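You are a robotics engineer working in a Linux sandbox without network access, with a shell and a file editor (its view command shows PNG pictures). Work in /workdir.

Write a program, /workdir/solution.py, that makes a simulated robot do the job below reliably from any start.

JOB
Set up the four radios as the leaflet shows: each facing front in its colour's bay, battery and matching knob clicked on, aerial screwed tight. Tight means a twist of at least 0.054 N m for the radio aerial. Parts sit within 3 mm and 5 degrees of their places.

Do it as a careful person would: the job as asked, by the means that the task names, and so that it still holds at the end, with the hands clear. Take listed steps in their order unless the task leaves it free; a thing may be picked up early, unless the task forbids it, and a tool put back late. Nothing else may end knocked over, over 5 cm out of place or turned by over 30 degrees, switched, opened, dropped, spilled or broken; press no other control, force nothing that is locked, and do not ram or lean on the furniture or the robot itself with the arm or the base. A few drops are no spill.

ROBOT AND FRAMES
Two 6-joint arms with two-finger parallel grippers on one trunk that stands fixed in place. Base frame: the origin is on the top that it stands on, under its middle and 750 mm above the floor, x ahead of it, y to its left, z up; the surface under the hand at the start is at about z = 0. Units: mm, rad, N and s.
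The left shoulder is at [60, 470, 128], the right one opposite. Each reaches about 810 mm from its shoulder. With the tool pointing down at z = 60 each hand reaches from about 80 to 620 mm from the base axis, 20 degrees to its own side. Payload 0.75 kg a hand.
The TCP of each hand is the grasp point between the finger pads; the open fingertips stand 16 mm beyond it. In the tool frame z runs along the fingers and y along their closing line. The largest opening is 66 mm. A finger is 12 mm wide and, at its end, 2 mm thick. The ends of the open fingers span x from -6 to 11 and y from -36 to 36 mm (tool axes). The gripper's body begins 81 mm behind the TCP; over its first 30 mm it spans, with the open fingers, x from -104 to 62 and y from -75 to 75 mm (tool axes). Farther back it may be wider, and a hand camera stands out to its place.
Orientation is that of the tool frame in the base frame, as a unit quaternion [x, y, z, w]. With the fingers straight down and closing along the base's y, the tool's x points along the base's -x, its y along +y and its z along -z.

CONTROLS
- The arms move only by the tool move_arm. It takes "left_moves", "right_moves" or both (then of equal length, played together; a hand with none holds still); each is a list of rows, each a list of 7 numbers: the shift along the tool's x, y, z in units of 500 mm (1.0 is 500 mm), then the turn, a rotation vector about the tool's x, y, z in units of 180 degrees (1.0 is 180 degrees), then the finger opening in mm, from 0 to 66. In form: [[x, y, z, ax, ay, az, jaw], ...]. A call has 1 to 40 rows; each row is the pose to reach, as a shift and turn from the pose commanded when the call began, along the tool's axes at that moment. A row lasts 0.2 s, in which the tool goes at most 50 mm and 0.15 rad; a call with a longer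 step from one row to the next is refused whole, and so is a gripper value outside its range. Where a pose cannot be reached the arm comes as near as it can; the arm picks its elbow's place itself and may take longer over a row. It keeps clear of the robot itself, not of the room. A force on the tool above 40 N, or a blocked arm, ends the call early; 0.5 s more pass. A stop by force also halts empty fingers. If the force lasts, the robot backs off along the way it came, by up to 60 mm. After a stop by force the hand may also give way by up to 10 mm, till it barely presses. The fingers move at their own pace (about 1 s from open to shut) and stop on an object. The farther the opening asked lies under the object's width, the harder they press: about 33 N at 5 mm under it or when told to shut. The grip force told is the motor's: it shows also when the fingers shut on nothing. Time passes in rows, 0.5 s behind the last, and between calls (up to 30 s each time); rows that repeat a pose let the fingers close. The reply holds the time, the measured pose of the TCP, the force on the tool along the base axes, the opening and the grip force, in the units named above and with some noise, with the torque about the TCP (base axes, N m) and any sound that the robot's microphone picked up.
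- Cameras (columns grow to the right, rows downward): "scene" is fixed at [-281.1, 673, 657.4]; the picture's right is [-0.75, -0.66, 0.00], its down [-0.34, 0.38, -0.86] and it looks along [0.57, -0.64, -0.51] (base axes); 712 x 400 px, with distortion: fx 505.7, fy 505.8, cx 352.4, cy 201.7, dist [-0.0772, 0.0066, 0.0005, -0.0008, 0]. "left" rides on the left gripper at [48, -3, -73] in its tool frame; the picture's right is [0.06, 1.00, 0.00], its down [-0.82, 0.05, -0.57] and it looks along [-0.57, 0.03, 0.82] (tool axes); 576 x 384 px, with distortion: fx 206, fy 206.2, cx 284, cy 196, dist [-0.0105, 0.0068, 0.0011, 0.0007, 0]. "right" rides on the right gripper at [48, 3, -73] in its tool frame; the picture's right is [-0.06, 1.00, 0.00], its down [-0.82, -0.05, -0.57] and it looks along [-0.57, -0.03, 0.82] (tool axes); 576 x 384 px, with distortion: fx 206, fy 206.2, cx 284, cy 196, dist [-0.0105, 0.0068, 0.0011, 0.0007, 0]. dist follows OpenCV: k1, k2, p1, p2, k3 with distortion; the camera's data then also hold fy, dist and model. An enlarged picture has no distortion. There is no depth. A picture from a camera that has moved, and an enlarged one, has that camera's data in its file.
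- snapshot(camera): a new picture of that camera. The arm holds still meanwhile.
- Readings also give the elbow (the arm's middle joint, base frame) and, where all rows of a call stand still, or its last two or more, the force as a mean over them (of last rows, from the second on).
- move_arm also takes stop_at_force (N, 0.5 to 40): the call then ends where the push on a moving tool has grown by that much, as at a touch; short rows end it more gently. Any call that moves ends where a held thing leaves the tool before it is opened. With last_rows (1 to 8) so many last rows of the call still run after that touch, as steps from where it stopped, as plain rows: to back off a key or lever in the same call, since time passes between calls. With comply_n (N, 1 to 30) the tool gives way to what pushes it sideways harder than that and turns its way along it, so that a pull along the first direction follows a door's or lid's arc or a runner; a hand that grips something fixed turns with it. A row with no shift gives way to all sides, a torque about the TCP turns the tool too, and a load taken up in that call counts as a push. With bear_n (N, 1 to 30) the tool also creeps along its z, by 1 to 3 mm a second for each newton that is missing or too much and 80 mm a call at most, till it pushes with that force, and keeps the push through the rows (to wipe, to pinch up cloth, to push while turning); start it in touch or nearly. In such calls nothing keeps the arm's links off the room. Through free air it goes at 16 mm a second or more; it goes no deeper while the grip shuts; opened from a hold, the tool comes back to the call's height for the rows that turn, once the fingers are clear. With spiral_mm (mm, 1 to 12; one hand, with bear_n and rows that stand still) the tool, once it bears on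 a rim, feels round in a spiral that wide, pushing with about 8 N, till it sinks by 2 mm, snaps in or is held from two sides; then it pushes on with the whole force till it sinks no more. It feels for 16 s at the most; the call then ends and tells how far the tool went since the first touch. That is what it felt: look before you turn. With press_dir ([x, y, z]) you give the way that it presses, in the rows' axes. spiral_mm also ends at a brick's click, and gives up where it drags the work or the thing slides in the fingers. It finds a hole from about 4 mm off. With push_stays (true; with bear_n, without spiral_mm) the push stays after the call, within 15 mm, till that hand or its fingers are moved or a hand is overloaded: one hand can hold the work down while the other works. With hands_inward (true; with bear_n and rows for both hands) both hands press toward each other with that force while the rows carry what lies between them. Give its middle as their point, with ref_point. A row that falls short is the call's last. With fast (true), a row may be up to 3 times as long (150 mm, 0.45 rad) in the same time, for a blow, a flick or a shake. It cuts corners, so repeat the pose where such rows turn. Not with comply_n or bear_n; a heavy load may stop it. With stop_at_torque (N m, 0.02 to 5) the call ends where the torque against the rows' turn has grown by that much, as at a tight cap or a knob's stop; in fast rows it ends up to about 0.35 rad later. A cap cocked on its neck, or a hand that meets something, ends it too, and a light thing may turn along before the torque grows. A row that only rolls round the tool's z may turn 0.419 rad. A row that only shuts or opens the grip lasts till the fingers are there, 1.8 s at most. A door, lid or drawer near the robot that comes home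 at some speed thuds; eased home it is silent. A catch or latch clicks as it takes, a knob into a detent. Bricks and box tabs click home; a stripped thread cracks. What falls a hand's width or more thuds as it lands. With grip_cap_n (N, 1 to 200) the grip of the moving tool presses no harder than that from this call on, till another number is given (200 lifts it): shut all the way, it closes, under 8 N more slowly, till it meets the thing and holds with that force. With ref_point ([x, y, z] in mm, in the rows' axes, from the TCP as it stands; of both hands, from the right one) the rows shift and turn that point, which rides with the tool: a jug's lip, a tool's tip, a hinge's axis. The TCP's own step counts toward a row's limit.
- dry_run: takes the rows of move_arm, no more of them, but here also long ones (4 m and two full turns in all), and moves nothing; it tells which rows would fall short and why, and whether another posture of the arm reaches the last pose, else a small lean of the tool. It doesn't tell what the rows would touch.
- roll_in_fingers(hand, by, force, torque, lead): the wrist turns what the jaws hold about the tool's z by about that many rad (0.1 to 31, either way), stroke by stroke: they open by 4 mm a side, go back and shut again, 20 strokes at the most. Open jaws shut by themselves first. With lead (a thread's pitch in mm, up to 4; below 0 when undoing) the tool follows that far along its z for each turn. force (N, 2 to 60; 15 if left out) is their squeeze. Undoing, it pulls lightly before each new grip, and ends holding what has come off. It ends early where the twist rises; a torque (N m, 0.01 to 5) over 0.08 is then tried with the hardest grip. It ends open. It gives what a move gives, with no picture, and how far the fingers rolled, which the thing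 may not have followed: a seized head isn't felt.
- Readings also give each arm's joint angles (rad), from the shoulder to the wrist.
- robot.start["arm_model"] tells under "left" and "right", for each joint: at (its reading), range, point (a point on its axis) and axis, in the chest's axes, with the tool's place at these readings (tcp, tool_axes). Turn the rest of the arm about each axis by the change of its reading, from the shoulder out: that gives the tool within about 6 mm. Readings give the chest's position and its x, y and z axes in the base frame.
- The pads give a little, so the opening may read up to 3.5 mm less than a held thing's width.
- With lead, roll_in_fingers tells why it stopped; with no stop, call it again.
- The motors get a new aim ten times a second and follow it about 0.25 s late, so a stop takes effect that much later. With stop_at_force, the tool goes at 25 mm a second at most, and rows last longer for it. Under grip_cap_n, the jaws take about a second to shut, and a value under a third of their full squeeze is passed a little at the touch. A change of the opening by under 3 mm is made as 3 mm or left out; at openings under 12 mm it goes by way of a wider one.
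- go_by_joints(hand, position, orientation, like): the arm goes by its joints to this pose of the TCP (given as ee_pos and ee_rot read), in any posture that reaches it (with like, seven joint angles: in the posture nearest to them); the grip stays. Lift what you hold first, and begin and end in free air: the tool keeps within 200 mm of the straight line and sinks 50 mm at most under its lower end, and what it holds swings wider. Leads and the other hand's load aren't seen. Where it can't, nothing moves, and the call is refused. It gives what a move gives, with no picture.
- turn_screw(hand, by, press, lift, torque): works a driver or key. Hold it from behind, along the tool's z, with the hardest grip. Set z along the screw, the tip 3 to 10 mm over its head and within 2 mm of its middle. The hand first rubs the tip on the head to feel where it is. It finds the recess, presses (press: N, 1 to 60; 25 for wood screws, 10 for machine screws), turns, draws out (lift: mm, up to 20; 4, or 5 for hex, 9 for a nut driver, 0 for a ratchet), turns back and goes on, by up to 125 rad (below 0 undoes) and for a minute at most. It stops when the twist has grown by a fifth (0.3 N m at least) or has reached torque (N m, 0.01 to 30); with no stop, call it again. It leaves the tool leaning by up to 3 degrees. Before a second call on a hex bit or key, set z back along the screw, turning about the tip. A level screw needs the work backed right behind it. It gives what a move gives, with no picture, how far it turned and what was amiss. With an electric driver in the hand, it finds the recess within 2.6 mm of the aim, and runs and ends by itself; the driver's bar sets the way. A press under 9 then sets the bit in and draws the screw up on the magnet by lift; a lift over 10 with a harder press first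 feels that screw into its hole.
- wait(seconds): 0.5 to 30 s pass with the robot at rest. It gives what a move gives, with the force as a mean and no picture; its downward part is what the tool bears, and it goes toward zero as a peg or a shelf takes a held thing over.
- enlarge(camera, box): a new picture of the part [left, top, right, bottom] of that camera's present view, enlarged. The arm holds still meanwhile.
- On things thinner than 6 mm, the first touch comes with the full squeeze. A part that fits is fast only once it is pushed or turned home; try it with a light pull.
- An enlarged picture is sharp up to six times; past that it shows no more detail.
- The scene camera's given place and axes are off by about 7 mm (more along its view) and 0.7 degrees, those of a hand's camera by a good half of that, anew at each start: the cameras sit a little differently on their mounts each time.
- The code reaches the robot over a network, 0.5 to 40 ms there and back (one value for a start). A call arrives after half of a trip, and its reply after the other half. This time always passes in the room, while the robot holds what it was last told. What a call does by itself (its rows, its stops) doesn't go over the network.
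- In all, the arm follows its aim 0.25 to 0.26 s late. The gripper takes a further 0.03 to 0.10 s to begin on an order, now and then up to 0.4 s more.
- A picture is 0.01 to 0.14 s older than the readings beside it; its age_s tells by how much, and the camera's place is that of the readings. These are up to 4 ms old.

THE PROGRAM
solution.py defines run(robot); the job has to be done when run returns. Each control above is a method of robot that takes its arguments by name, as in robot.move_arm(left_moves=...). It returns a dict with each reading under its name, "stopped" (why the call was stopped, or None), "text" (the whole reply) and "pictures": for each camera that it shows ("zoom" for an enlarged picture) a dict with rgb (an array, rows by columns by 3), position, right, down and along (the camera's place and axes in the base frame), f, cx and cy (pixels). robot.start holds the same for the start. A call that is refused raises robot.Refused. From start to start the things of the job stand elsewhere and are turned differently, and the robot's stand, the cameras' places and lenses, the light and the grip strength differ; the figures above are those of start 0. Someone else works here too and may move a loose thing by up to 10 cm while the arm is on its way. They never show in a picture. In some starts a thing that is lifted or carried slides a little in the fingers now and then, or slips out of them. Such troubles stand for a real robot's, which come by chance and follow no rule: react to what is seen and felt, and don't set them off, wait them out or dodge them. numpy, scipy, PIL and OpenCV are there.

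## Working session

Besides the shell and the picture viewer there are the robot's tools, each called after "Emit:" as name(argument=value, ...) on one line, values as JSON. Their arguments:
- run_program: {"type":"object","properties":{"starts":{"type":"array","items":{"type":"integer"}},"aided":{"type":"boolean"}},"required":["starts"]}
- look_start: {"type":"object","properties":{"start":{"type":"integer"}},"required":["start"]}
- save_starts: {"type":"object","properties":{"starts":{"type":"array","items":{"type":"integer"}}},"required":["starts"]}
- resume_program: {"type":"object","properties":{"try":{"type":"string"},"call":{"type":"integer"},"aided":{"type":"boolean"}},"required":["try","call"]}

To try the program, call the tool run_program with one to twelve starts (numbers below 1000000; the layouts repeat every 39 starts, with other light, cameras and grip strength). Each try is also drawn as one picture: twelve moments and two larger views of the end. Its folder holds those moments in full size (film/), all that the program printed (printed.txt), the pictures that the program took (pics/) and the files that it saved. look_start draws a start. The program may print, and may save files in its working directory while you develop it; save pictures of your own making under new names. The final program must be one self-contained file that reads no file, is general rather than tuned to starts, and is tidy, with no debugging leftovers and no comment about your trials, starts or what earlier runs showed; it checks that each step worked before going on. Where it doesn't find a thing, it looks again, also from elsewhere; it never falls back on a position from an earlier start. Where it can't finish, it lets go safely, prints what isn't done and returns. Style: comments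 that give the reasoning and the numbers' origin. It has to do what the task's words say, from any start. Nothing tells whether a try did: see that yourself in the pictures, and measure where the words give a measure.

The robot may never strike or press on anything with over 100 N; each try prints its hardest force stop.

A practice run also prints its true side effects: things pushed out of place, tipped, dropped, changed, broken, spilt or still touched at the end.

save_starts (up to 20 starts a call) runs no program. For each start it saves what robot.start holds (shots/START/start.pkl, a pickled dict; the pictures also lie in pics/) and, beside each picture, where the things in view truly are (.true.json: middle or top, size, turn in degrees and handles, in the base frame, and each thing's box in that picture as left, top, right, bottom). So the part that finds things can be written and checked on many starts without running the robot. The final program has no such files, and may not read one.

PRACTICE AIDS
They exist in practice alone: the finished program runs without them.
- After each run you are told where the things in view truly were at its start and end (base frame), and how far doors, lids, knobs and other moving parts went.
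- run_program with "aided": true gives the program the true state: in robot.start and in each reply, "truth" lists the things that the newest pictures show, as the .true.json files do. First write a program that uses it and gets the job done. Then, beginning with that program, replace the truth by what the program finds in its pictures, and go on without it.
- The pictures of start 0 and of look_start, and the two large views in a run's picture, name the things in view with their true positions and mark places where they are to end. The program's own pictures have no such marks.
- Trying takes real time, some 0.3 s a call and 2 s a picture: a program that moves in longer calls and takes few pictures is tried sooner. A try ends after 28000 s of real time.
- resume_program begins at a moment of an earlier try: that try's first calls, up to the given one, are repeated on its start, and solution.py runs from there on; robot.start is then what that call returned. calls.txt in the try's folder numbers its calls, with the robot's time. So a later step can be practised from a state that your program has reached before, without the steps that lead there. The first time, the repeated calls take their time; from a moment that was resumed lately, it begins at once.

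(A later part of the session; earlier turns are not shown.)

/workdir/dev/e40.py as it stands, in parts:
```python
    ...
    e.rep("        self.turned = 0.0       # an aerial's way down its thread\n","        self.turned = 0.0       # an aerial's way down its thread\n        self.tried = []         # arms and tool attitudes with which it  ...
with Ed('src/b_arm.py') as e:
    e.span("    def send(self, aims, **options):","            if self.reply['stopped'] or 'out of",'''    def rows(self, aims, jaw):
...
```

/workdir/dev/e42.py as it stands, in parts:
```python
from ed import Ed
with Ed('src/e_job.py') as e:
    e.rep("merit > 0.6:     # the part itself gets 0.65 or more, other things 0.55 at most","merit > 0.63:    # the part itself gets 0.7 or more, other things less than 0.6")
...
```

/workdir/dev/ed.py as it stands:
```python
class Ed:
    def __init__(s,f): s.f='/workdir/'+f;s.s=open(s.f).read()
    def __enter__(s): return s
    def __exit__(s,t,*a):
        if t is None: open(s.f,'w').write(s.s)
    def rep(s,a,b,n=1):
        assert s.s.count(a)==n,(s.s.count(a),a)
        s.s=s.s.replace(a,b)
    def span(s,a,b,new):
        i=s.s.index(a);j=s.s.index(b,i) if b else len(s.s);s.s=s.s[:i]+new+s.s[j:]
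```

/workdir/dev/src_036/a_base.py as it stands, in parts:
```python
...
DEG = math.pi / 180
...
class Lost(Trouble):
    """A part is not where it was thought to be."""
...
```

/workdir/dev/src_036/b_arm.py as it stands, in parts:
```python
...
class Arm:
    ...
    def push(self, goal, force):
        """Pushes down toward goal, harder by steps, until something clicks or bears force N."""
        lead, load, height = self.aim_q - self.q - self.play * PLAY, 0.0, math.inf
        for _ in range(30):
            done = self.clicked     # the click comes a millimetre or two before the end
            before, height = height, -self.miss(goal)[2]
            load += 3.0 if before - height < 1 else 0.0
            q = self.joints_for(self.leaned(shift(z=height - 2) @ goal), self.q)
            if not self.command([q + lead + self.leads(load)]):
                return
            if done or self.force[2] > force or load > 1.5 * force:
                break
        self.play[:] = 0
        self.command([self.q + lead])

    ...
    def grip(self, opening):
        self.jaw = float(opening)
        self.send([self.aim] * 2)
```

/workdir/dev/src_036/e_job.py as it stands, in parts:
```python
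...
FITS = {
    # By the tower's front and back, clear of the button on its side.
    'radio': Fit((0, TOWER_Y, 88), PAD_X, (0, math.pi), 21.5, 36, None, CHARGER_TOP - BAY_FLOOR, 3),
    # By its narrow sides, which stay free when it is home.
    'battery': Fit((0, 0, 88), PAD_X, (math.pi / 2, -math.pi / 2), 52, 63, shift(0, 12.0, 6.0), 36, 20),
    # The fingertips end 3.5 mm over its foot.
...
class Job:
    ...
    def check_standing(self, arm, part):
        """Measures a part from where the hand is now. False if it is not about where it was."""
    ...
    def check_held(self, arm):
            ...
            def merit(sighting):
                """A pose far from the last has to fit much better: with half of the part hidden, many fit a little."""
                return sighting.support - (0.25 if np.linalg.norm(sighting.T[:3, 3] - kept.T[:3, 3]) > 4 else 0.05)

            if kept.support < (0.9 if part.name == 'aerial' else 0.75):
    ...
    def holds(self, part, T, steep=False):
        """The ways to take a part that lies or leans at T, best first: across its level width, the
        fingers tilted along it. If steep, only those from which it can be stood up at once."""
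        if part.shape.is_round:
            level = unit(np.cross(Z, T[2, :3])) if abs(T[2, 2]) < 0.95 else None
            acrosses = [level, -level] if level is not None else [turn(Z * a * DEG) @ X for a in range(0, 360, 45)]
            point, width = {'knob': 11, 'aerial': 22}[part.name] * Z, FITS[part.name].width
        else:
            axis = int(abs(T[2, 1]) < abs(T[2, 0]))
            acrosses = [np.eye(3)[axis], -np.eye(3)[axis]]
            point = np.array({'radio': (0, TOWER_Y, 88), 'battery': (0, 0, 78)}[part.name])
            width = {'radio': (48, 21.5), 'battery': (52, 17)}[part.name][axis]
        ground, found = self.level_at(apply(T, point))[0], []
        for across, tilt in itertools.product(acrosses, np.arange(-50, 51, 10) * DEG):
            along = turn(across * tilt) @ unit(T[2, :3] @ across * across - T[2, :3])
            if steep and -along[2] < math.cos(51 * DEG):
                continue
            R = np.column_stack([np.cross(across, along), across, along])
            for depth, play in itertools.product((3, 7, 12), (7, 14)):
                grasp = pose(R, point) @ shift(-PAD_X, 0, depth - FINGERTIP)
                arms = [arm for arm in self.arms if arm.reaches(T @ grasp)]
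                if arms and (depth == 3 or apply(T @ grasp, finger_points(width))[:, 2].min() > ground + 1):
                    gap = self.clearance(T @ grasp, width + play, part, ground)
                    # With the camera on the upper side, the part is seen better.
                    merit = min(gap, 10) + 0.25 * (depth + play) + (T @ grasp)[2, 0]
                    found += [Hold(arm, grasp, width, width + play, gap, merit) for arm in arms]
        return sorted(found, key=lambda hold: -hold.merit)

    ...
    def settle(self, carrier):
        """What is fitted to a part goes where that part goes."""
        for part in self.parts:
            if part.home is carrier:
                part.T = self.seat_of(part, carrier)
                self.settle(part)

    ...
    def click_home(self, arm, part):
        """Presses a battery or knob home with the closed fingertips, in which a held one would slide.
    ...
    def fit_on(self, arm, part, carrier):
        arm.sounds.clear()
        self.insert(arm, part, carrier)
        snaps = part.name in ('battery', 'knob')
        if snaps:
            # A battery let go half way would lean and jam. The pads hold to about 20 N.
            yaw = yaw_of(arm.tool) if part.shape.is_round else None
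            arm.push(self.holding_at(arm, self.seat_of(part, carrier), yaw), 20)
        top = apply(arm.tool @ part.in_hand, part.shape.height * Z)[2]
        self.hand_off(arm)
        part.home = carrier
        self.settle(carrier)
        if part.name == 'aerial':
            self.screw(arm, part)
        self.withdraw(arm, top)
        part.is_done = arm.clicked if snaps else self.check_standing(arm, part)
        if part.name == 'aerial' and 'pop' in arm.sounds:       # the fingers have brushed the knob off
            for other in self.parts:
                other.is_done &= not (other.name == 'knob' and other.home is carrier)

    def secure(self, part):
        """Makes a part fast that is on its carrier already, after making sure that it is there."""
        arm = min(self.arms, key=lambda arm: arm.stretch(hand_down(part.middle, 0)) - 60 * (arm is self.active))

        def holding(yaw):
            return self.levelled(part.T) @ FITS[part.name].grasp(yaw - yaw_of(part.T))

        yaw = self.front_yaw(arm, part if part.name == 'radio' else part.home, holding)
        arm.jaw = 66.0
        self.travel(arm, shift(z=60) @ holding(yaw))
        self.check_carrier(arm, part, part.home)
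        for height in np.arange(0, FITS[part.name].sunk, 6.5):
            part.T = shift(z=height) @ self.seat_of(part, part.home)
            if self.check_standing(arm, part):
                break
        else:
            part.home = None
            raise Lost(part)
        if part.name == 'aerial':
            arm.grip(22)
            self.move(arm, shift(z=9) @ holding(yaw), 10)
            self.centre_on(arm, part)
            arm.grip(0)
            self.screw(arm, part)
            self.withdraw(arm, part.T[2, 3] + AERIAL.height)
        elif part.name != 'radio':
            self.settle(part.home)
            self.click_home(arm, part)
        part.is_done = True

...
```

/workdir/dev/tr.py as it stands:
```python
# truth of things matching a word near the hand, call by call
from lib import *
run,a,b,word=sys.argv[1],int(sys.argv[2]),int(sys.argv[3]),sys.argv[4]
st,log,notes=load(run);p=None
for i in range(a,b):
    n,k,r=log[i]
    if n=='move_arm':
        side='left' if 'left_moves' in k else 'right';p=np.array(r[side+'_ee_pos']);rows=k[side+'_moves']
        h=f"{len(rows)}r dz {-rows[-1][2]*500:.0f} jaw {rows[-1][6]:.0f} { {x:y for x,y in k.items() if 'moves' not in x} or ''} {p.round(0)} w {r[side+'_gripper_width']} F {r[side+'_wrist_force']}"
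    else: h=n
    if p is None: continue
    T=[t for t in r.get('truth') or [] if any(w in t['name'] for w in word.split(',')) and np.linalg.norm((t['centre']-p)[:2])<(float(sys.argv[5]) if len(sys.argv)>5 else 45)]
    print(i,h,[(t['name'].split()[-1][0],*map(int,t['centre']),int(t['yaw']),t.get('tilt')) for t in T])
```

```bash
cd /workdir/dev; python - <<'E'
from ed import Ed
with Ed('src/e_job.py') as e:
    e.rep('''                """A pose far from the last has to fit much better: with half of the part hidden, many fit a little."""
                return sighting.support - (0.25 if np.linalg.norm(sighting.T[:3, 3] - kept.T[:3, 3]) > 4 else 0.05)
''','''                """A pose far from the last has to fit much better, and must not show less of the part:
                with half of it hidden, many fit a little."""
                far = np.linalg.norm(sighting.T[:3, 3] - kept.T[:3, 3]) > 4
                return sighting.support * min(1, sighting.count / (0.7 * kept.count + 1)) - (0.25 if far else 0.05)
''')
    e.rep('''        fingers tilted along it. If steep, only those from which it can be stood up at once."""''',
'''        fingers tilted along it. If steep, those from which it can be stood up, else laid down flat."""''')
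    e.rep("            if steep and -along[2] < math.cos(51 * DEG):","            if (-along[2] if steep else math.hypot(*along[:2])) < math.cos(51 * DEG):")
    e.span("        for height in np.arange(0, FITS[part.name].sunk, 6.5):","        if part.name == 'aerial':\n            arm.grip(22)","""        # A battery, grey against the table, hardly shows behind the tower: the fingertips feel for it.
        if part.name != 'battery' and not self.check_standing(arm, part):
            part.home = None
            raise Lost(part)
""")
    e.rep("""            self.settle(part.home)
            self.click_home(arm, part)""","""            self.click_home(arm, part)""")
with Ed('src/b_arm.py') as e:
    e.rep("if done or self.force[2] > force or load > 1.5 * force:","if done or self.force[2] > force or load > 1.5 * force or height < -6:")
E
python tr.py 037_start51 394 402 battery,crew 30;  python tr.py 037_start51 620 631 aerial,crew 30; python tr.py 037_start48 610 621 knob,crew 30
```

```text
394 1r dz -10 jaw 0  [356.  -3. 117.] w 51.1 F [1.5, -2.1, 11.7] [('r', 355, 8, 65, -180, 0), ('b', 355, -4, 77, -180, 1)]
395 1r dz -10 jaw 0  [356.  -2. 112.] w 51.1 F [2.7, -3.9, 11.2] [('r', 355, 8, 65, -179, 0), ('b', 355, -4, 73, -179, 1)]
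396 1r dz -5 jaw 0  [356.  -2. 104.] w 51.1 F [1.9, -2.3, 8.3] [('r', 355, 8, 65, -179, 0), ('b', 355, -4, 65, -179, 2)]
397 1r dz -8 jaw 0  [356.  -2. 103.] w 51.1 F [2.6, -2.9, 18.4] [('r', 355, 8, 65, -179, 0), ('b', 355, -4, 64, -179, 1)]
398 1r dz 21 jaw 0  [355.  -2. 103.] w 51.1 F [4.4, -4.2, 9.9] [('r', 355, 8, 66, -179, 0), ('b', 355, -4, 64, -179, 1)]
399 1r dz 15 jaw 0  [356.  -2. 108.] w 51.1 F [-4.4, 7.5, -5.1] [('r', 355, 8, 70, -179, 0), ('b', 355, -4, 69, -179, 1)]
400 2r dz -0 jaw 65  [356.  -3. 109.] w 65.1 F [-1.4, 1.5, -1.4] [('r', 355, 8, 66, -180, 0), ('b', 355, -3, 64, -180, 1)]
401 6r dz 33 jaw 65  [356.  -4. 154.] w 65.1 F [-3.6, 5.0, -2.6] [('r', 355, 8, 66, -180, 0), ('b', 355, -3, 64, -180, 1)]
620 20r dz -0 jaw 0 {'stop_at_torque': 0.08} [290.  10. 154.] w 12.7 F [0.8, 3.5, 10.9] [('r', 277, 9, 66, 180, 0), ('a', 289, 18, 142, 177, 0)]
621 1r dz 15 jaw 0  [290.  10. 154.] w 12.7 F [-1.4, -2.4, -4.1] [('r', 277, 9, 66, 180, 0), ('a', 289, 18, 142, 176, 0)]
622 2r dz -0 jaw 22  [290.  10. 155.] w 22.7 F [0.7, 0.2, -1.0] [('r', 277, 9, 66, 180, 0), ('a', 289, 18, 142, 176, 0)]
623 15r dz -0 jaw 22  [290.  12. 158.] w 22.7 F [-1.7, -2.9, -1.6] [('r', 277, 9, 66, 180, 0), ('a', 289, 18, 142, 176, 0)]
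624 enlarge [('r', 277, 9, 66, 180, 0), ('a', 289, 18, 142, 176, 0)]
625 1r dz -4 jaw 22  [289.   9. 155.] w 22.7 F [1.9, 2.9, 0.4] [('r', 277, 9, 66, 180, 0), ('a', 289, 18, 142, 176, 0)]
626 2r dz -0 jaw 0  [289.   9. 155.] w 12.4 F [0.7, 1.8, -0.3] [('r', 277, 9, 66, 180, 0), ('a', 290, 17, 143, 176, 0)]
627 39r dz -0 jaw 0 {'stop_at_torque': 0.08} [289.  10. 160.] w 12.4 F [0.0, -1.4, -2.2] [('r', 277, 9, 71, 179, 1), ('a', 288, 18, 147, -152, 1)]
628 2r dz -0 jaw 22  [289.  10. 160.] w 22.4 F [-1.7, -3.2, -1.0] [('r', 277, 9, 66, 180, 0), ('a', 290, 18, 141, -151, 0)]
629 15r dz -0 jaw 22  [289.   9. 158.] w 22.4 F [2.2, 3.2, 0.8] [('r', 277, 9, 66, 180, 0), ('a', 290, 18, 141, -151, 0)]
630 enlarge [('r', 277, 9, 66, 180, 0), ('a', 290, 18, 141, -151, 0)]
610 1r dz -3 jaw 0  [266. -95. 158.] w 12.6 F [0.2, 0.9, 1.8] [('r', 270, -106, 66, -90, 0), ('k', 261, -119, 119, -91, 0)]
611 1r dz -2 jaw 0  [266. -95. 156.] w 12.6 F [0.9, 0.0, 2.8] [('r', 270, -106, 66, -90, 0), ('k', 261, -119, 119, -91, 0)]
612 1r dz -4 jaw 0  [265. -96. 153.] w 12.6 F [0.5, 1.7, 9.5] [('r', 270, -106, 66, -90, 0), ('k', 261, -119, 119, -91, 0)]
613 3r dz -0 jaw 0 {'bear_n': 6, 'spiral_mm': 2} [265. -95. 152.] w 12.6 F [-3.5, -4.7, 9.4] [('r', 270, -105, 66, -89, 0), ('k', 261, -119, 119, -90, 0)]
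614 12r dz -0 jaw 0 {'bear_n': 6} [265. -95. 152.] w 12.6 F [-3.1, -3.6, 8.8] [('r', 270, -105, 66, -90, 0), ('k', 261, -118, 119, -90, 0)]
615 enlarge [('r', 270, -105, 66, -90, 0), ('k', 261, -118, 119, -90, 0)]
616 enlarge [('r', 270, -105, 66, -90, 0), ('k', 261, -118, 119, -90, 0)]
617 4r dz 27 jaw 0  [266. -95. 166.] w 12.6 F [-2.3, -3.1, -4.3] [('r', 270, -105, 79, -90, 1), ('k', 262, -118, 133, -90, 1)]
618 1r dz -14 jaw 0  [267. -94. 156.] w 12.6 F [-1.9, -2.7, -3.4] [('r', 270, -105, 70, -90, 2), ('k', 263, -117, 124, -90, 2)]
619 enlarge [('r', 270, -105, 70, -90, 2), ('k', 263, -117, 124, -90, 2)]
620 enlarge [('r', 270, -105, 70, -90, 2), ('k', 263, -117, 124, -90, 2)]
```

```bash
cd /workdir; grep -E "^\[(60[2-9]|61[0-9]|62[0-9]|63[0-5])\]" runs/037_start48/log.txt | cut -c1-170; cd dev; python tr.py 037_start48 608 628 aerial 30 | cut -c1-140; python - <<'E'
import glob,re
# aerial: last 'rel' before the first roll, and retries
import numpy as np
H=[];N=[]
for f in sorted(glob.glob('/workdir/runs/03[57]*/log.txt')):
    for blk in open(f).read().split('] install ')[1:]:
        if blk.startswith('aerial') and 'roll' in blk:
            pre=blk[:blk.index('roll')];R=[[float(x) for x in m.split()] for m in re.findall(r'rel \[(.*?)\]',pre)]
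            H.append(R[-1][2]);low=[r[2] for r in R[:-1] if r[2]<9]
            if low: print(f[14:25],np.round(low,1),'->',R[-1][2])
print(np.quantile(H,[0,.1,.5,.9,1]),len(H))
E
```

```text
[603]     sight 126 aerial held sup 1.00 n 72 d [-0.4 -0.1 -1.2  0.7  0.3 -0. ]
[604]     sight 127 green radio  sup 0.90 n 135 d [ 0.3  0.1 -0.1  0.   0.  -0.4]
[604]    rel [-0.7  0.2 26.8  0.3  0.3]
[608]     glide [0.7 0.9 1.8] [ 0.7  0.2 -0. ] [-0.4 -1.5 -0.1]
[609]     sight 128 aerial held sup 1.00 n 72 d [ 0.   0.  -0.1 -0.1  0.1 -0. ]
[610]     sight 129 green radio  sup 0.92 n 120 d [ 0.2  0.   0.4 -0.  -0.1 -0.1]
[610]    rel [ 0.8 -0.6 13.2  0.  -0.6]
[613]     glide [ 0.4 -0.1 -3.2] [0.4 0.5 0.2] [0.5 1.7 9.5]
[614]   !! move_arm ['the right tool went since the first touch: [-0.3, 0.1, -0.9]']
[614]      press 6 {'spiral_mm': 2} tip [267.2 -94.1 115. ] F [-3.5 -4.7  9.4] w 12.6 t 696.6
[615]      press 6 {} tip [267.5 -93.7 115. ] F [-3.1 -3.6  8.8] w 12.6 t 699.5
[616]     sight 130 aerial held sup 0.99 n 72 d [ 0.2  0.1  0.6  0.2 -0.3  0. ]
[617]     sight 131 green radio  sup 0.86 n 117 d [-0.6 -0.1 -0.3 -0.1 -0.2  0.8]
[617]    rel [-0.1 -0.1  5.   0.8 -0.3]
[619]     glide [-1.4 -0.5  6.3] [ 1.4 -0.1  0.2] [-1.9 -2.7 -3.4]
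[620]     sight 132 aerial held sup 0.99 n 72 d [-0.2  0.   0.   0.1  0.2 -0. ]
[621]     sight 133 green radio  sup 0.79 n 121 d [ 0.4  0.7  1.1 -0.1 -0.5 -0.8]
[621]    rel [ 0.1  0.2  8.3 -0.2 -0.7]
[623]     glide [-0.1 -0.3 -3.6] [ 1.  -0.4  0.2] [-0.8 -0.8 -0.6]
[624]   !! move_arm ['the right tool went since the first touch: [-0.7, 0.2, -1.0]']
[624]      press 6 {'spiral_mm': 2} tip [268.3 -92.6 115.3] F [-2.6 -2.4 -0.9] w 12.6 t 720.7
[625]     sight 134 aerial held sup 0.99 n 71 d [ 0.1  0.3  0.7  0.9 -0.3 -0. ]
[626]     sight 135 green radio  sup 0.92 n 119 d [ 0.3 -0.2  0.1 -0.2 -0.6  0.2]
[626]    rel [-0.  -0.5  4.4  0.5 -0.4]
[627]      roll 1.76 -> 1.74 F [-4.3 -4.2  8.5] Tq 0.03 w 12.7 g 33.3
[631]     sight 136 aerial  sup 0.91 n 94 d [ 2.9 -2.4  2.5 -0.2  0.4  0. ]
[635]      centred [-0.4 -0.1 17.2]
610 1r dz -3 jaw 0  [266. -95. 158.] w 12.6 F [0.2, 0.9, 1.8] [('a', 262, -92, 149, -153, 1)]
611 1r dz -2 jaw 0  [266. -95. 156.] w 12.6 F [0.9, 0.0, 2.8] [('a', 262, -92, 148, -153, 1)]
612 1r dz -4 jaw 0  [265. -96. 153.] w 12.6 F [0.5, 1.7, 9.5] [('a', 261, -93, 144, -153, 1)]
613 3r dz -0 jaw 0 {'bear_n': 6, 'spiral_mm': 2} [265. -95. 152.] w 12.6 F [-3.5, -4.7, 9.4] [('a', 261, -93, 144, -152, 0)]
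614 12r dz -0 jaw 0 {'bear_n': 6} [265. -95. 152.] w 12.6 F [-3.1, -3.6, 8.8] [('a', 261, -92, 144, -152, 0)]
615 enlarge [('a', 261, -92, 144, -152, 0)]
616 enlarge [('a', 261, -92, 144, -152, 0)]
617 4r dz 27 jaw 0  [266. -95. 166.] w 12.6 F [-2.3, -3.1, -4.3] [('a', 262, -92, 158, -153, 1)]
618 1r dz -14 jaw 0  [267. -94. 156.] w 12.6 F [-1.9, -2.7, -3.4] [('a', 263, -91, 148, -153, 2)]
619 enlarge [('a', 263, -91, 148, -153, 2)]
620 enlarge [('a', 263, -91, 148, -153, 2)]
621 1r dz -2 jaw 0  [267. -93. 155.] w 12.6 F [-1.4, -1.2, -2.6] [('a', 263, -91, 147, -153, 2)]
622 1r dz -3 jaw 0  [267. -93. 153.] w 12.6 F [-0.8, -0.8, -0.6] [('a', 263, -91, 145, -153, 2)]
623 3r dz -0 jaw 0 {'bear_n': 6, 'spiral_mm': 2} [267. -93. 152.] w 12.6 F [-2.6, -2.4, -0.9] [('a', 262, -90, 145, -154, 2)]
624 enlarge [('a', 262, -90, 145, -154, 2)]
625 enlarge [('a', 262, -90, 145, -154, 2)]
626 6r dz -0 jaw 0 {'stop_at_torque': 0.08} [266. -93. 152.] w 12.7 F [-4.3, -4.2, 8.5] [('a', 266, -86, 145, 107, 4)]
627 1r dz 8 jaw 0  [266. -92. 153.] w 12.7 F [-3.7, -5.0, -2.8] [('a', 266, -86, 146, 106, 4)]
035_start45 [1.3] -> 3.7
035_start52 [5.2] -> 4.6
037_start46 [5.4 8.6] -> 4.3
037_start48 [5.  8.3] -> 4.4
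[2.9 3.3 3.9 4.4 4.7] 72
```

```bash
cd /workdir; ls; ls dev runs | head -150; wc -l src/*.py; cat dev/build.sh; cat dev/x15.py
```

```text
__pycache__
dev
pics
runs
shots
solution.py
src
start0
dev:
an4.py
build.sh
cal0.py
cal1.py
cal10.py
cal11.py
cal2.py
cal3.py
cal4.py
cal5.py
cal6.py
cal7.py
cal8.py
cal9.py
calx.pkl
cam_true.pkl
e1.py
e2.py
e3.py
e4.py
e40.py
e41.py
e42.py
e5.py
e6.py
ed.py
es.py
events.py
explib.py
fs.py
fx.py
geo.pkl
ha.py
ha2.py
hook.py
hs.py
ic.py
it.py
it2.py
it3.py
kin.py
kn.py
lc.py
lib.py
ly1.py
ly2.py
ly3.py
ly4.py
mont.py
pics
ps.py
pv.py
replay.py
rs.py
sc1.py
sc2.py
sc3.py
sc4.py
sc5.py
show.py
src_027
src_036
sum.sh
sv.py
t1.py
t10.py
t11.py
t2.py
t3.py
t4.py
t5.py
t6.py
t7.py
t8.py
t9.py
tr.py
v1.py
vis.py
x1.py
x10.py
x11.py
x12.py
x13.py
x14.py
x15.py
x2.py
x3.py
x4.py
x5.py
x6.py
x7.py
x8.py
x9.py

runs:
002_start1
003_start0
004_start0
005_start0
005_start16
005_start7
006_start7
007_start0
007_start16
009_start10
009_start6
010_start6
011_start0
012_start0
013_start0
014_start0
015_start0
016_start0
017_start0
018_start0
019_start0
020_start0
020_start1
020_start2
020_start3
021_start1
022_start1
023_start0
023_start2
023_start4
023_start5
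023_start6
023_start7
024_start2
025_start10
025_start4
025_start5
025_start6
025_start7
025_start8
026_start10
026_start11
026_start5
026_start7
026_start8
026_start9
027_start12
027_start13
027_start14
027_start15
027_start16
027_start17
027_start18
027_start19
   105 src/a_base.py
   322 src/b_arm.py
   184 src/c_shapes.py
   508 src/d_vision.py
   965 src/e_job.py
  2084 total
#!/bin/bash
cd /workdir; cat src/*.py "$@" > solution.py; python -m py_compile solution.py && wc -l solution.py
@experiment('035_start45',435)
def _(job,arm):
    part=[p for p in job.parts if p.name=='battery' and p.home is not None and not p.is_done][0]
    job.install(part,part.home)
    print(part.is_done)
    for part,carrier in job.pairs('knob')[:2]: job.install(part,carrier)
    for part,carrier in job.pairs('aerial')[:2]: job.install(part,carrier)
```

```bash
cd /workdir; sed -n 1,330p src/e_job.py
```

```text
# ---------------------------------------------------------------- the job

class Fit:
    """How a kind of part is held and where it belongs on the part that carries it."""

    def __init__(self, centre, off_axis, closing, width, opening, seat, entry, sunk):
        self.centre = np.array(centre, float)   # where the TCP goes, in the part's frame
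        self.off_axis = off_axis                # that point's place along the tool's x
        self.closing = closing                  # tool yaws that put the pads on its faces; None if round
        self.width, self.opening = width, opening
        self.seat = seat
        self.entry = entry                      # height over the seat at which it first meets its carrier
        self.sunk = sunk                        # and below which it stands by itself and may be let go

    def grasp(self, yaw):
        return hand_down(self.centre, yaw) @ shift(x=-self.off_axis)

    def fills(self, opening):
        """Is this what shut fingers read on the part? The pads give by up to 3.5 mm."""
        return self.width - 5 < opening < self.width + 2


FITS = {
    # By the tower's front and back, clear of the button on its side.
    'radio': Fit((0, TOWER_Y, 88), PAD_X, (0, math.pi), 21.5, 36, None, CHARGER_TOP - BAY_FLOOR, 3),
    # By its narrow sides, which stay free when it is home.
    'battery': Fit((0, 0, 88), PAD_X, (math.pi / 2, -math.pi / 2), 52, 63, shift(0, 12.0, 6.0), 36, 20),
    # The fingertips end 3.5 mm over its foot.
    'knob': Fit((0, 0, 19.5), PAD_X, None, 16.5, 28, shift(*SHAFT, TOWER_TOP), SHAFT_TOP - TOWER_TOP, 4.5),
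    # Near the wrist's axis, for rolling, and with the fingertips higher than the knob beside it.
    'aerial': Fit((0, 0, 36), 1.0, None, 14, 26, shift(*STUD, TOWER_TOP), STUD_TOP - TOWER_TOP, 4.8),
}


# N m: well over the 0.054 asked for, and under the 0.14 at which the fingers slip on the aerial.
TIGHTEN = 0.08
SLACK = 12.0            # beyond STRETCH, a lean of up to 3 degrees still reaches
THREAD = 6 * math.pi    # the aerial seats after three turns


LEANS = 7 * DEG         # a part that is tilted farther is not taken from straight above

# The hand behind its fingers, in the tool frame: the rail, the camera, the block opposite it, the wrist.
HAND = np.array([(x, y, z) for x in (-24, 24) for y in np.linspace(-75, 75, 11) for z in (-81, -111)]
                + [(x, y, z) for x, z in ((36, -76), (50, -65), (63, -79)) for y in (-12, 12)]
                + [(x, y, z) for x, z in ((-58, -108), (-80, -106), (-104, -105), (-108, -130)) for y in (-24, 0, 24)]
                + [(x, y, z) for x in (-35, 35) for y in (-35, 35) for z in (-150, -190, -230)], float)


def finger_points(opening):
    corners = finger_corners(opening)
    finger = np.concatenate([corners[:4] + f * (corners[4:] - corners[:4]) for f in np.linspace(0, 1, 9)])
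    return np.r_[finger, finger * (1, -1, 1)]


class Hold:
    """A way to take a part that does not stand: grasp is the tool's pose in the part's frame."""

    def __init__(self, arm, grasp, width, opening, gap=0.0, merit=0.0):
        self.arm, self.grasp, self.width, self.opening = arm, grasp, width, opening
        self.gap, self.merit = gap, merit


class Job:
    def __init__(self, robot):
        self.robot = robot
        self.arms = [Arm(robot, 'right'), Arm(robot, 'left')]
        self.charger = Part('charger', CHARGER)
        self.parts = []         # everything whose place is known
        self.fixtures = [Part('feet', FEET, T=np.eye(4)), Part('mast', MAST, T=pose(turn(-19 * DEG * Y), 100 * Z)),
                         Part('leaflet', LEAFLET, T=pose(turn(30 * DEG * Y), TABLE[1, 0] * X))]
        self.active = None      # the one arm that may be away from its resting place

    # ---- looking

    def snapshot(self, arm):
        return View(arm, self.robot.snapshot(camera=arm.side)['pictures'][arm.side])

    def enlarge(self, arm, box):
        return View(arm, self.robot.enlarge(camera=arm.side, box=[int(v) for v in box])['pictures']['zoom'])

    def zoom(self, arm, points, margin):
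        """An enlarged picture that takes in these points and margin mm around them."""
        lens = self.robot.start['pictures'][arm.side]
        size = np.array(lens['rgb'].shape[1::-1])
        seen = apply(inverse(arm.tool @ arm.eye()), points)
        depth = np.maximum(seen[:, 2:], 20)
        pixels = (lens['cx'], lens['cy']) + lens['f'] * seen[:, :2] / depth
        low, high = (pixels - lens['f'] * margin / depth).min(0), (pixels + lens['f'] * margin / depth).max(0)
        half = size / 2 * np.clip(np.max((high - low) / size), 1 / 6, 1)
        middle = np.clip((low + high) / 2, half, size - half)
        return self.enlarge(arm, np.r_[middle - half, middle + half])

    def view_pose(self, arm, target, distance, yaw, pitch=0.0, roll=0.0):
        """Tool pose that puts target into the band of the picture above the fingers."""
        R = hand_down(target, yaw)[:3, :3] @ turn((roll, pitch, 0))
        sight = turn(-6 * DEG * Y) @ Z
        return pose(R, target - R @ (arm.mount[:3, 3] + distance * sight))

    def look_from(self, arm, T):
        self.travel(arm, T)
        return self.snapshot(arm)

    def check_standing(self, arm, part):
        """Measures a part from where the hand is now. False if it is not about where it was."""
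        view = self.zoom(arm, apply(part.T, part.shape.edges[:, :3]), 12)
        yaws = (0,) if part.shape.is_round else (0, -5, 5, -10, 10)
        score, T = max((scan([view], part, part.T @ upright(0, 0, 0, yaw * DEG), lattice(12, 1), self.parts)
                        for yaw in yaws), key=lambda hit: hit[0])
        sighting = Sighting(view, part, T, spread(3, 1.2, 0.3, 4), self.parts)
        # Of a fitted part, which cannot have gone far, a strip may be all that shows. Grey on the grey
        # table scores 0.58 at best.
        if sighting.support < 0.6 or (score < (0.35 if part.tint == 'grey' else 0.45) and part.home is None):
            return False
        part.T = sighting.T
        return True

    def check_charger(self, arm, x):
        """Measures the charger around the place x on its long axis."""
        view = self.snapshot(arm)
        sighting = Sighting(view, self.charger, self.charger.T, spread(3, 1.2, 0.3, 1), self.parts, (4, 3, 2, 1, 1))
        if sighting.support < 0.55:
            return False
        view = self.zoom(arm, apply(sighting.T, [(x + dx, y, CHARGER_TOP) for dx in (-60, 60) for y in (-50, 50)]), 5)
        close = Sighting(view, self.charger, sighting.T, spread(1, 0.7, 0.2, 0.3), self.parts, (1.5, 1, 0.7, 0.7))
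        self.charger.T = close.T if close.support > 0.55 else sighting.T
        return True

    def check_held(self, arm):
        """Measures how the part sits in the fingers. It can only have slid or swung between the pads."""
        part = arm.held
        if arm.width < 5:
            raise self.dropped(arm)
        # One picture tells a knob's distance only to 2 mm, so its height is mostly kept.
        doubt = spread(2, 0.3, 0.7, 3) if part.name == 'knob' else spread(2, 2, 3, 3)
        swings = (0,) if part.name == 'knob' else (0, -7, 7, -14, 14)
        moves = [pose(turn(swing * DEG * Y), (0, 0, slide)) for swing in swings for slide in range(-6, 28, 3)]
        for _ in range(3):
            view = self.zoom(arm, apply(arm.tool @ part.in_hand, part.shape.edges[:, :3]), 6)
            best = kept = Sighting(view, part, view.tool @ part.in_hand, doubt, self.parts)

            def merit(sighting):
                """A pose far from the last has to fit much better, and must not show less of the part:
                with half of it hidden, many fit a little."""
                far = np.linalg.norm(sighting.T[:3, 3] - kept.T[:3, 3]) > 4
                return sighting.support * min(1, sighting.count / (0.7 * kept.count + 1)) - (0.25 if far else 0.05)

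            if kept.support < (0.9 if part.name == 'aerial' else 0.75):
                other = max((Sighting(view, part, view.tool @ move @ part.in_hand, doubt, self.parts)
                             for move in moves + [shift(x=-2.5), shift(x=2.5)]), key=merit)
                best = other if merit(other) > kept.support else kept
            part.in_hand = inverse(view.tool) @ best.T
            if best is kept:
                break
        if best.support < 0.4:
            raise Trouble(f'the {part} cannot be made out in the fingers')

    def dropped(self, arm):
        part = arm.held
        self.hand_off(arm)
        return Lost(part)

    # ---- survey

    def survey_charger(self, arm):
        """Finds the charger and calibrates the arm on it. Gives the sightings."""
        sightings = []

        def sight(view):
            guess = charger_from_labels(view)
            if guess is None and len(sightings) >= 3:
                guess = self.charger.T
            if guess is not None:
                sighting = Sighting(view, self.charger, guess, spread(10, 10, 4, 4), reaches=(5, 4, 3, 2, 1, 1))
                if sighting.support > 0.6:
                    sightings.append(sighting)
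                    if self.charger.T is None:
                        self.charger.T = upright(*sighting.T[:2, 3], 0, yaw_of(sighting.T))
                        self.parts.append(self.charger)
                    calibrate(arm, sightings, [self.charger] if arm is self.arms[0] else [])

        for x, y, yaw in ((255, 150, 180), (170, 150, 180), (340, 150, 180), (250, 60, 90), (250, 60, -90)):
            view = self.look_from(arm, self.view_pose(arm, (x, arm.sign * y, CHARGER_TOP), 340, yaw * DEG))
            if arm.mount_misfit is None:
                fingers = []
                for opening in (24, 66):
                    arm.grip(opening)
                    fingers.append(self.enlarge(arm, (200, 100, 380, 220)))
                calibrate_mount(arm, fingers)
                view.update()
            sight(view)
            if sightings:
                break
        else:
            raise Trouble('the charger was not found')
        # Views along it, from both sides, across it and leaning, so that every joint takes several angles.
        for along, distance, yaw, pitch, roll in ((40, 250, 0, 0, 0), (20, 270, 0, -18, 0), (20, 260, 0, 12, -15),
                                                  (80, 240, 90, 0, 0), (60, 240, 180, 0, 0), (30, 270, 180, 10, 15)):
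            middle, axis = apply(self.charger.T, (0, -8, CHARGER_TOP)), self.charger.T[:3, 0]
            target = middle + along * axis * np.sign(axis @ (arm.chain.shoulder - middle))
            yaw = yaw_of(self.charger.T) + (90 + yaw) * DEG
            sight(self.look_from(arm, self.view_pose(arm, target, distance, yaw, pitch * DEG, roll * DEG)))
        if len(sightings) < 4:
            raise Trouble(f'the {arm.side} arm could not be calibrated')
        return sightings

    @staticmethod
    def room(points, things):
        """The least gap between the points and those of the things that are not in a hand."""
        return min(thing.shape.distance(apply(inverse(thing.T), points)).min() for thing in things if thing.in_hand is None)

    def is_free(self, part, T, gap=4):
        """Could the part be at T without being inside another?"""
        axis = apply(T, np.outer(np.linspace(4, part.shape.height, 6), Z))
        return self.room(axis, [other for other in self.parts if other is not part and other.name != 'board']) > gap

    def level_at(self, points):
        """The height of the table, a board or the charger under each point."""
        points = np.atleast_2d(points)
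        levels = np.zeros(len(points))
        for part in self.parts:
            if part.name in ('board', 'charger'):
                under = part.shape.distance(apply(inverse(part.T), np.c_[points[:, :2], levels * 0 + 4])) < 0
                levels[under] = part.shape.height
        return levels

    def on_board(self, views, part, board):
        """Free places on a board where the part may stand in these views, with their scores, best first."""
        spots = likely_spots(views, part, ground_grid(board.T[:2, 3], 135, BOARD_TOP), 8)
        spots = [spot for spot in spots if self.is_free(part, shift(*spot))][:5 if part.shape.is_round else 3]
        return [hit for hit in search(views, part, spots, self.parts) if self.is_free(part, hit[1])]

    def in_holders(self, views, T):
        """The aerials and batteries that a board at T would hold, each with its best places."""
        found = []
        for x, (name, shape, offset) in itertools.product(RING_X, HOLDERS):
            part = Part(name, shape, T=T @ shift(x + offset[0], RING_Y + offset[1], BOARD_TOP))
            part.buried = HOLDER_HEIGHT
            if self.is_free(part, part.T):
                found.append((part, search(views, part, [part.T[:3, 3]], self.parts, [yaw_of(part.T) / DEG])))
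        return found

    def survey_board(self, arm, sightings):
        """Finds the board on this arm's side and the parts on it, and calibrates the arm on them as well."""
        views, found, board = [], [], Part('board', BOARD)

        def add(part, hits):
            # A knob is so small that a corner of the radio of its colour scores up to 0.6 too.
            if hits and hits[0][0] > (0.72 if part.name == 'knob' else 0.45):
                part.T = hits[0][1]
                found.append(part)
                self.parts.append(part)

        for stations in (((215, 310, 180), (340, 310, 180), (290, 240, 90), (290, 380, 90)),
                         ((180, 220, 150), (380, 220, 210), (180, 400, 210), (380, 400, 150))):
            views += [self.look_from(arm, self.view_pose(arm, (x, arm.sign * y, 40), 310, arm.sign * yaw * DEG))
                      for x, y, yaw in stations]
            if board.T is None:
                T = board_outline(views, (280, arm.sign * 310))
                if T is None:
                    continue
                board.T = max((T, T @ upright(0, 0, 0, math.pi)),
                              key=lambda T: sum(hits[0][0] for _, hits in self.in_holders(views, T)))
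                self.parts.append(board)
                self.fixtures.append(Part('holders', SOCKETS, T=board.T))
            for part, hits in self.in_holders(views, board.T):
                add(part, hits)
            for part in self.missing():
                if part.colour:
                    add(part, self.on_board(views, part, board))
            for reaches in ((4, 3, 2, 1.5), (2, 1.5, 1)):
                more = [Sighting(view, part, part.T, spread(3, 2, 0.7, 3), self.parts, reaches)
                        for view in views for part in found]
                movable = found + ([self.charger] if arm is self.arms[0] else [])
                calibrate(arm, sightings + [s for s in more if s.support > 0.6], movable)
            if len(found) >= 8:
                break

    def missing(self):
        """Those of the sixteen parts whose place is not known."""
        parts = []
        for name, shape in (('radio', RADIO), ('battery', BATTERY), ('knob', KNOB), ('aerial', AERIAL)):
            known = [part.colour for part in self.parts if part.name == name]
            if shape.tint is None:
                parts += [Part(name, shape, colour) for colour in COLOURS if colour not in known]
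            else:
                parts += [Part(name, shape) for _ in COLOURS[len(known):]]
        return parts

    # ---- looking again

    def stations(self, target, distance, pitch):
        """Sends the nearer hand to look at target from four sides, as far as there is room for it."""
        arm = self.arms[int(target[1] > 0)]
        arm.jaw = 66.0 if arm.held is None else arm.jaw
        for bearing in (180, 90, 0, -90):
            poses = (self.view_pose(arm, target, distance, (bearing + aside) * DEG, (pitch - more) * DEG)
                     for more in (0, 15) for aside in (0, 25, -25))
            for T in poses:
                if arm.reaches(T) and self.clearance(T, 66) > 20 and self.is_allowed(arm, T, 66):
                    self.travel(arm, T)
                    yield arm
                    break

    def likely_poses(self, views, part, middle):
        """Poses within 150 mm of middle in which the part may rest, at different places, best first."""
        step = 3 if part.name == 'knob' else 5
        maps, hits = [EdgeMap(view, part, self.parts, 0.6 * step) for view in views], []
        for tile in lattice(120, 60) + (*middle, 0):
            if np.any(np.abs(tile[:2] - np.clip(tile[:2], *TABLE)) > 10):
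                continue
            if np.max(tint_map(views, part.tint, ground_grid(tile, 36, self.level_at(tile)[0]), [12 * Z])) < 0.3:
                continue
            slides = lattice(30, step)
            slides[:, 2] = self.level_at(tile + slides)
            slides = np.r_[slides, slides + HOLDER_HEIGHT * Z]
            for ring in attitudes(part):
                hits.append(max((sweep(maps, part, shift(*tile) @ T, slides) for T in ring), key=lambda hit: hit[0]))
        poses = []
        for score, T in sorted(hits, key=lambda hit: -hit[0]):
            if score > 0.35 and all(np.linalg.norm(apply(T - other, part.shape.middle)) > 25 for other in poses):
                poses.append(T)
        return poses

    def find_charger(self):
        for x, y in ((255, 60), (255, -60)):
            for arm in self.stations(np.array([x, y, CHARGER_TOP]), 340, 0):
                view = self.snapshot(arm)
                guess = charger_from_labels(view)
```

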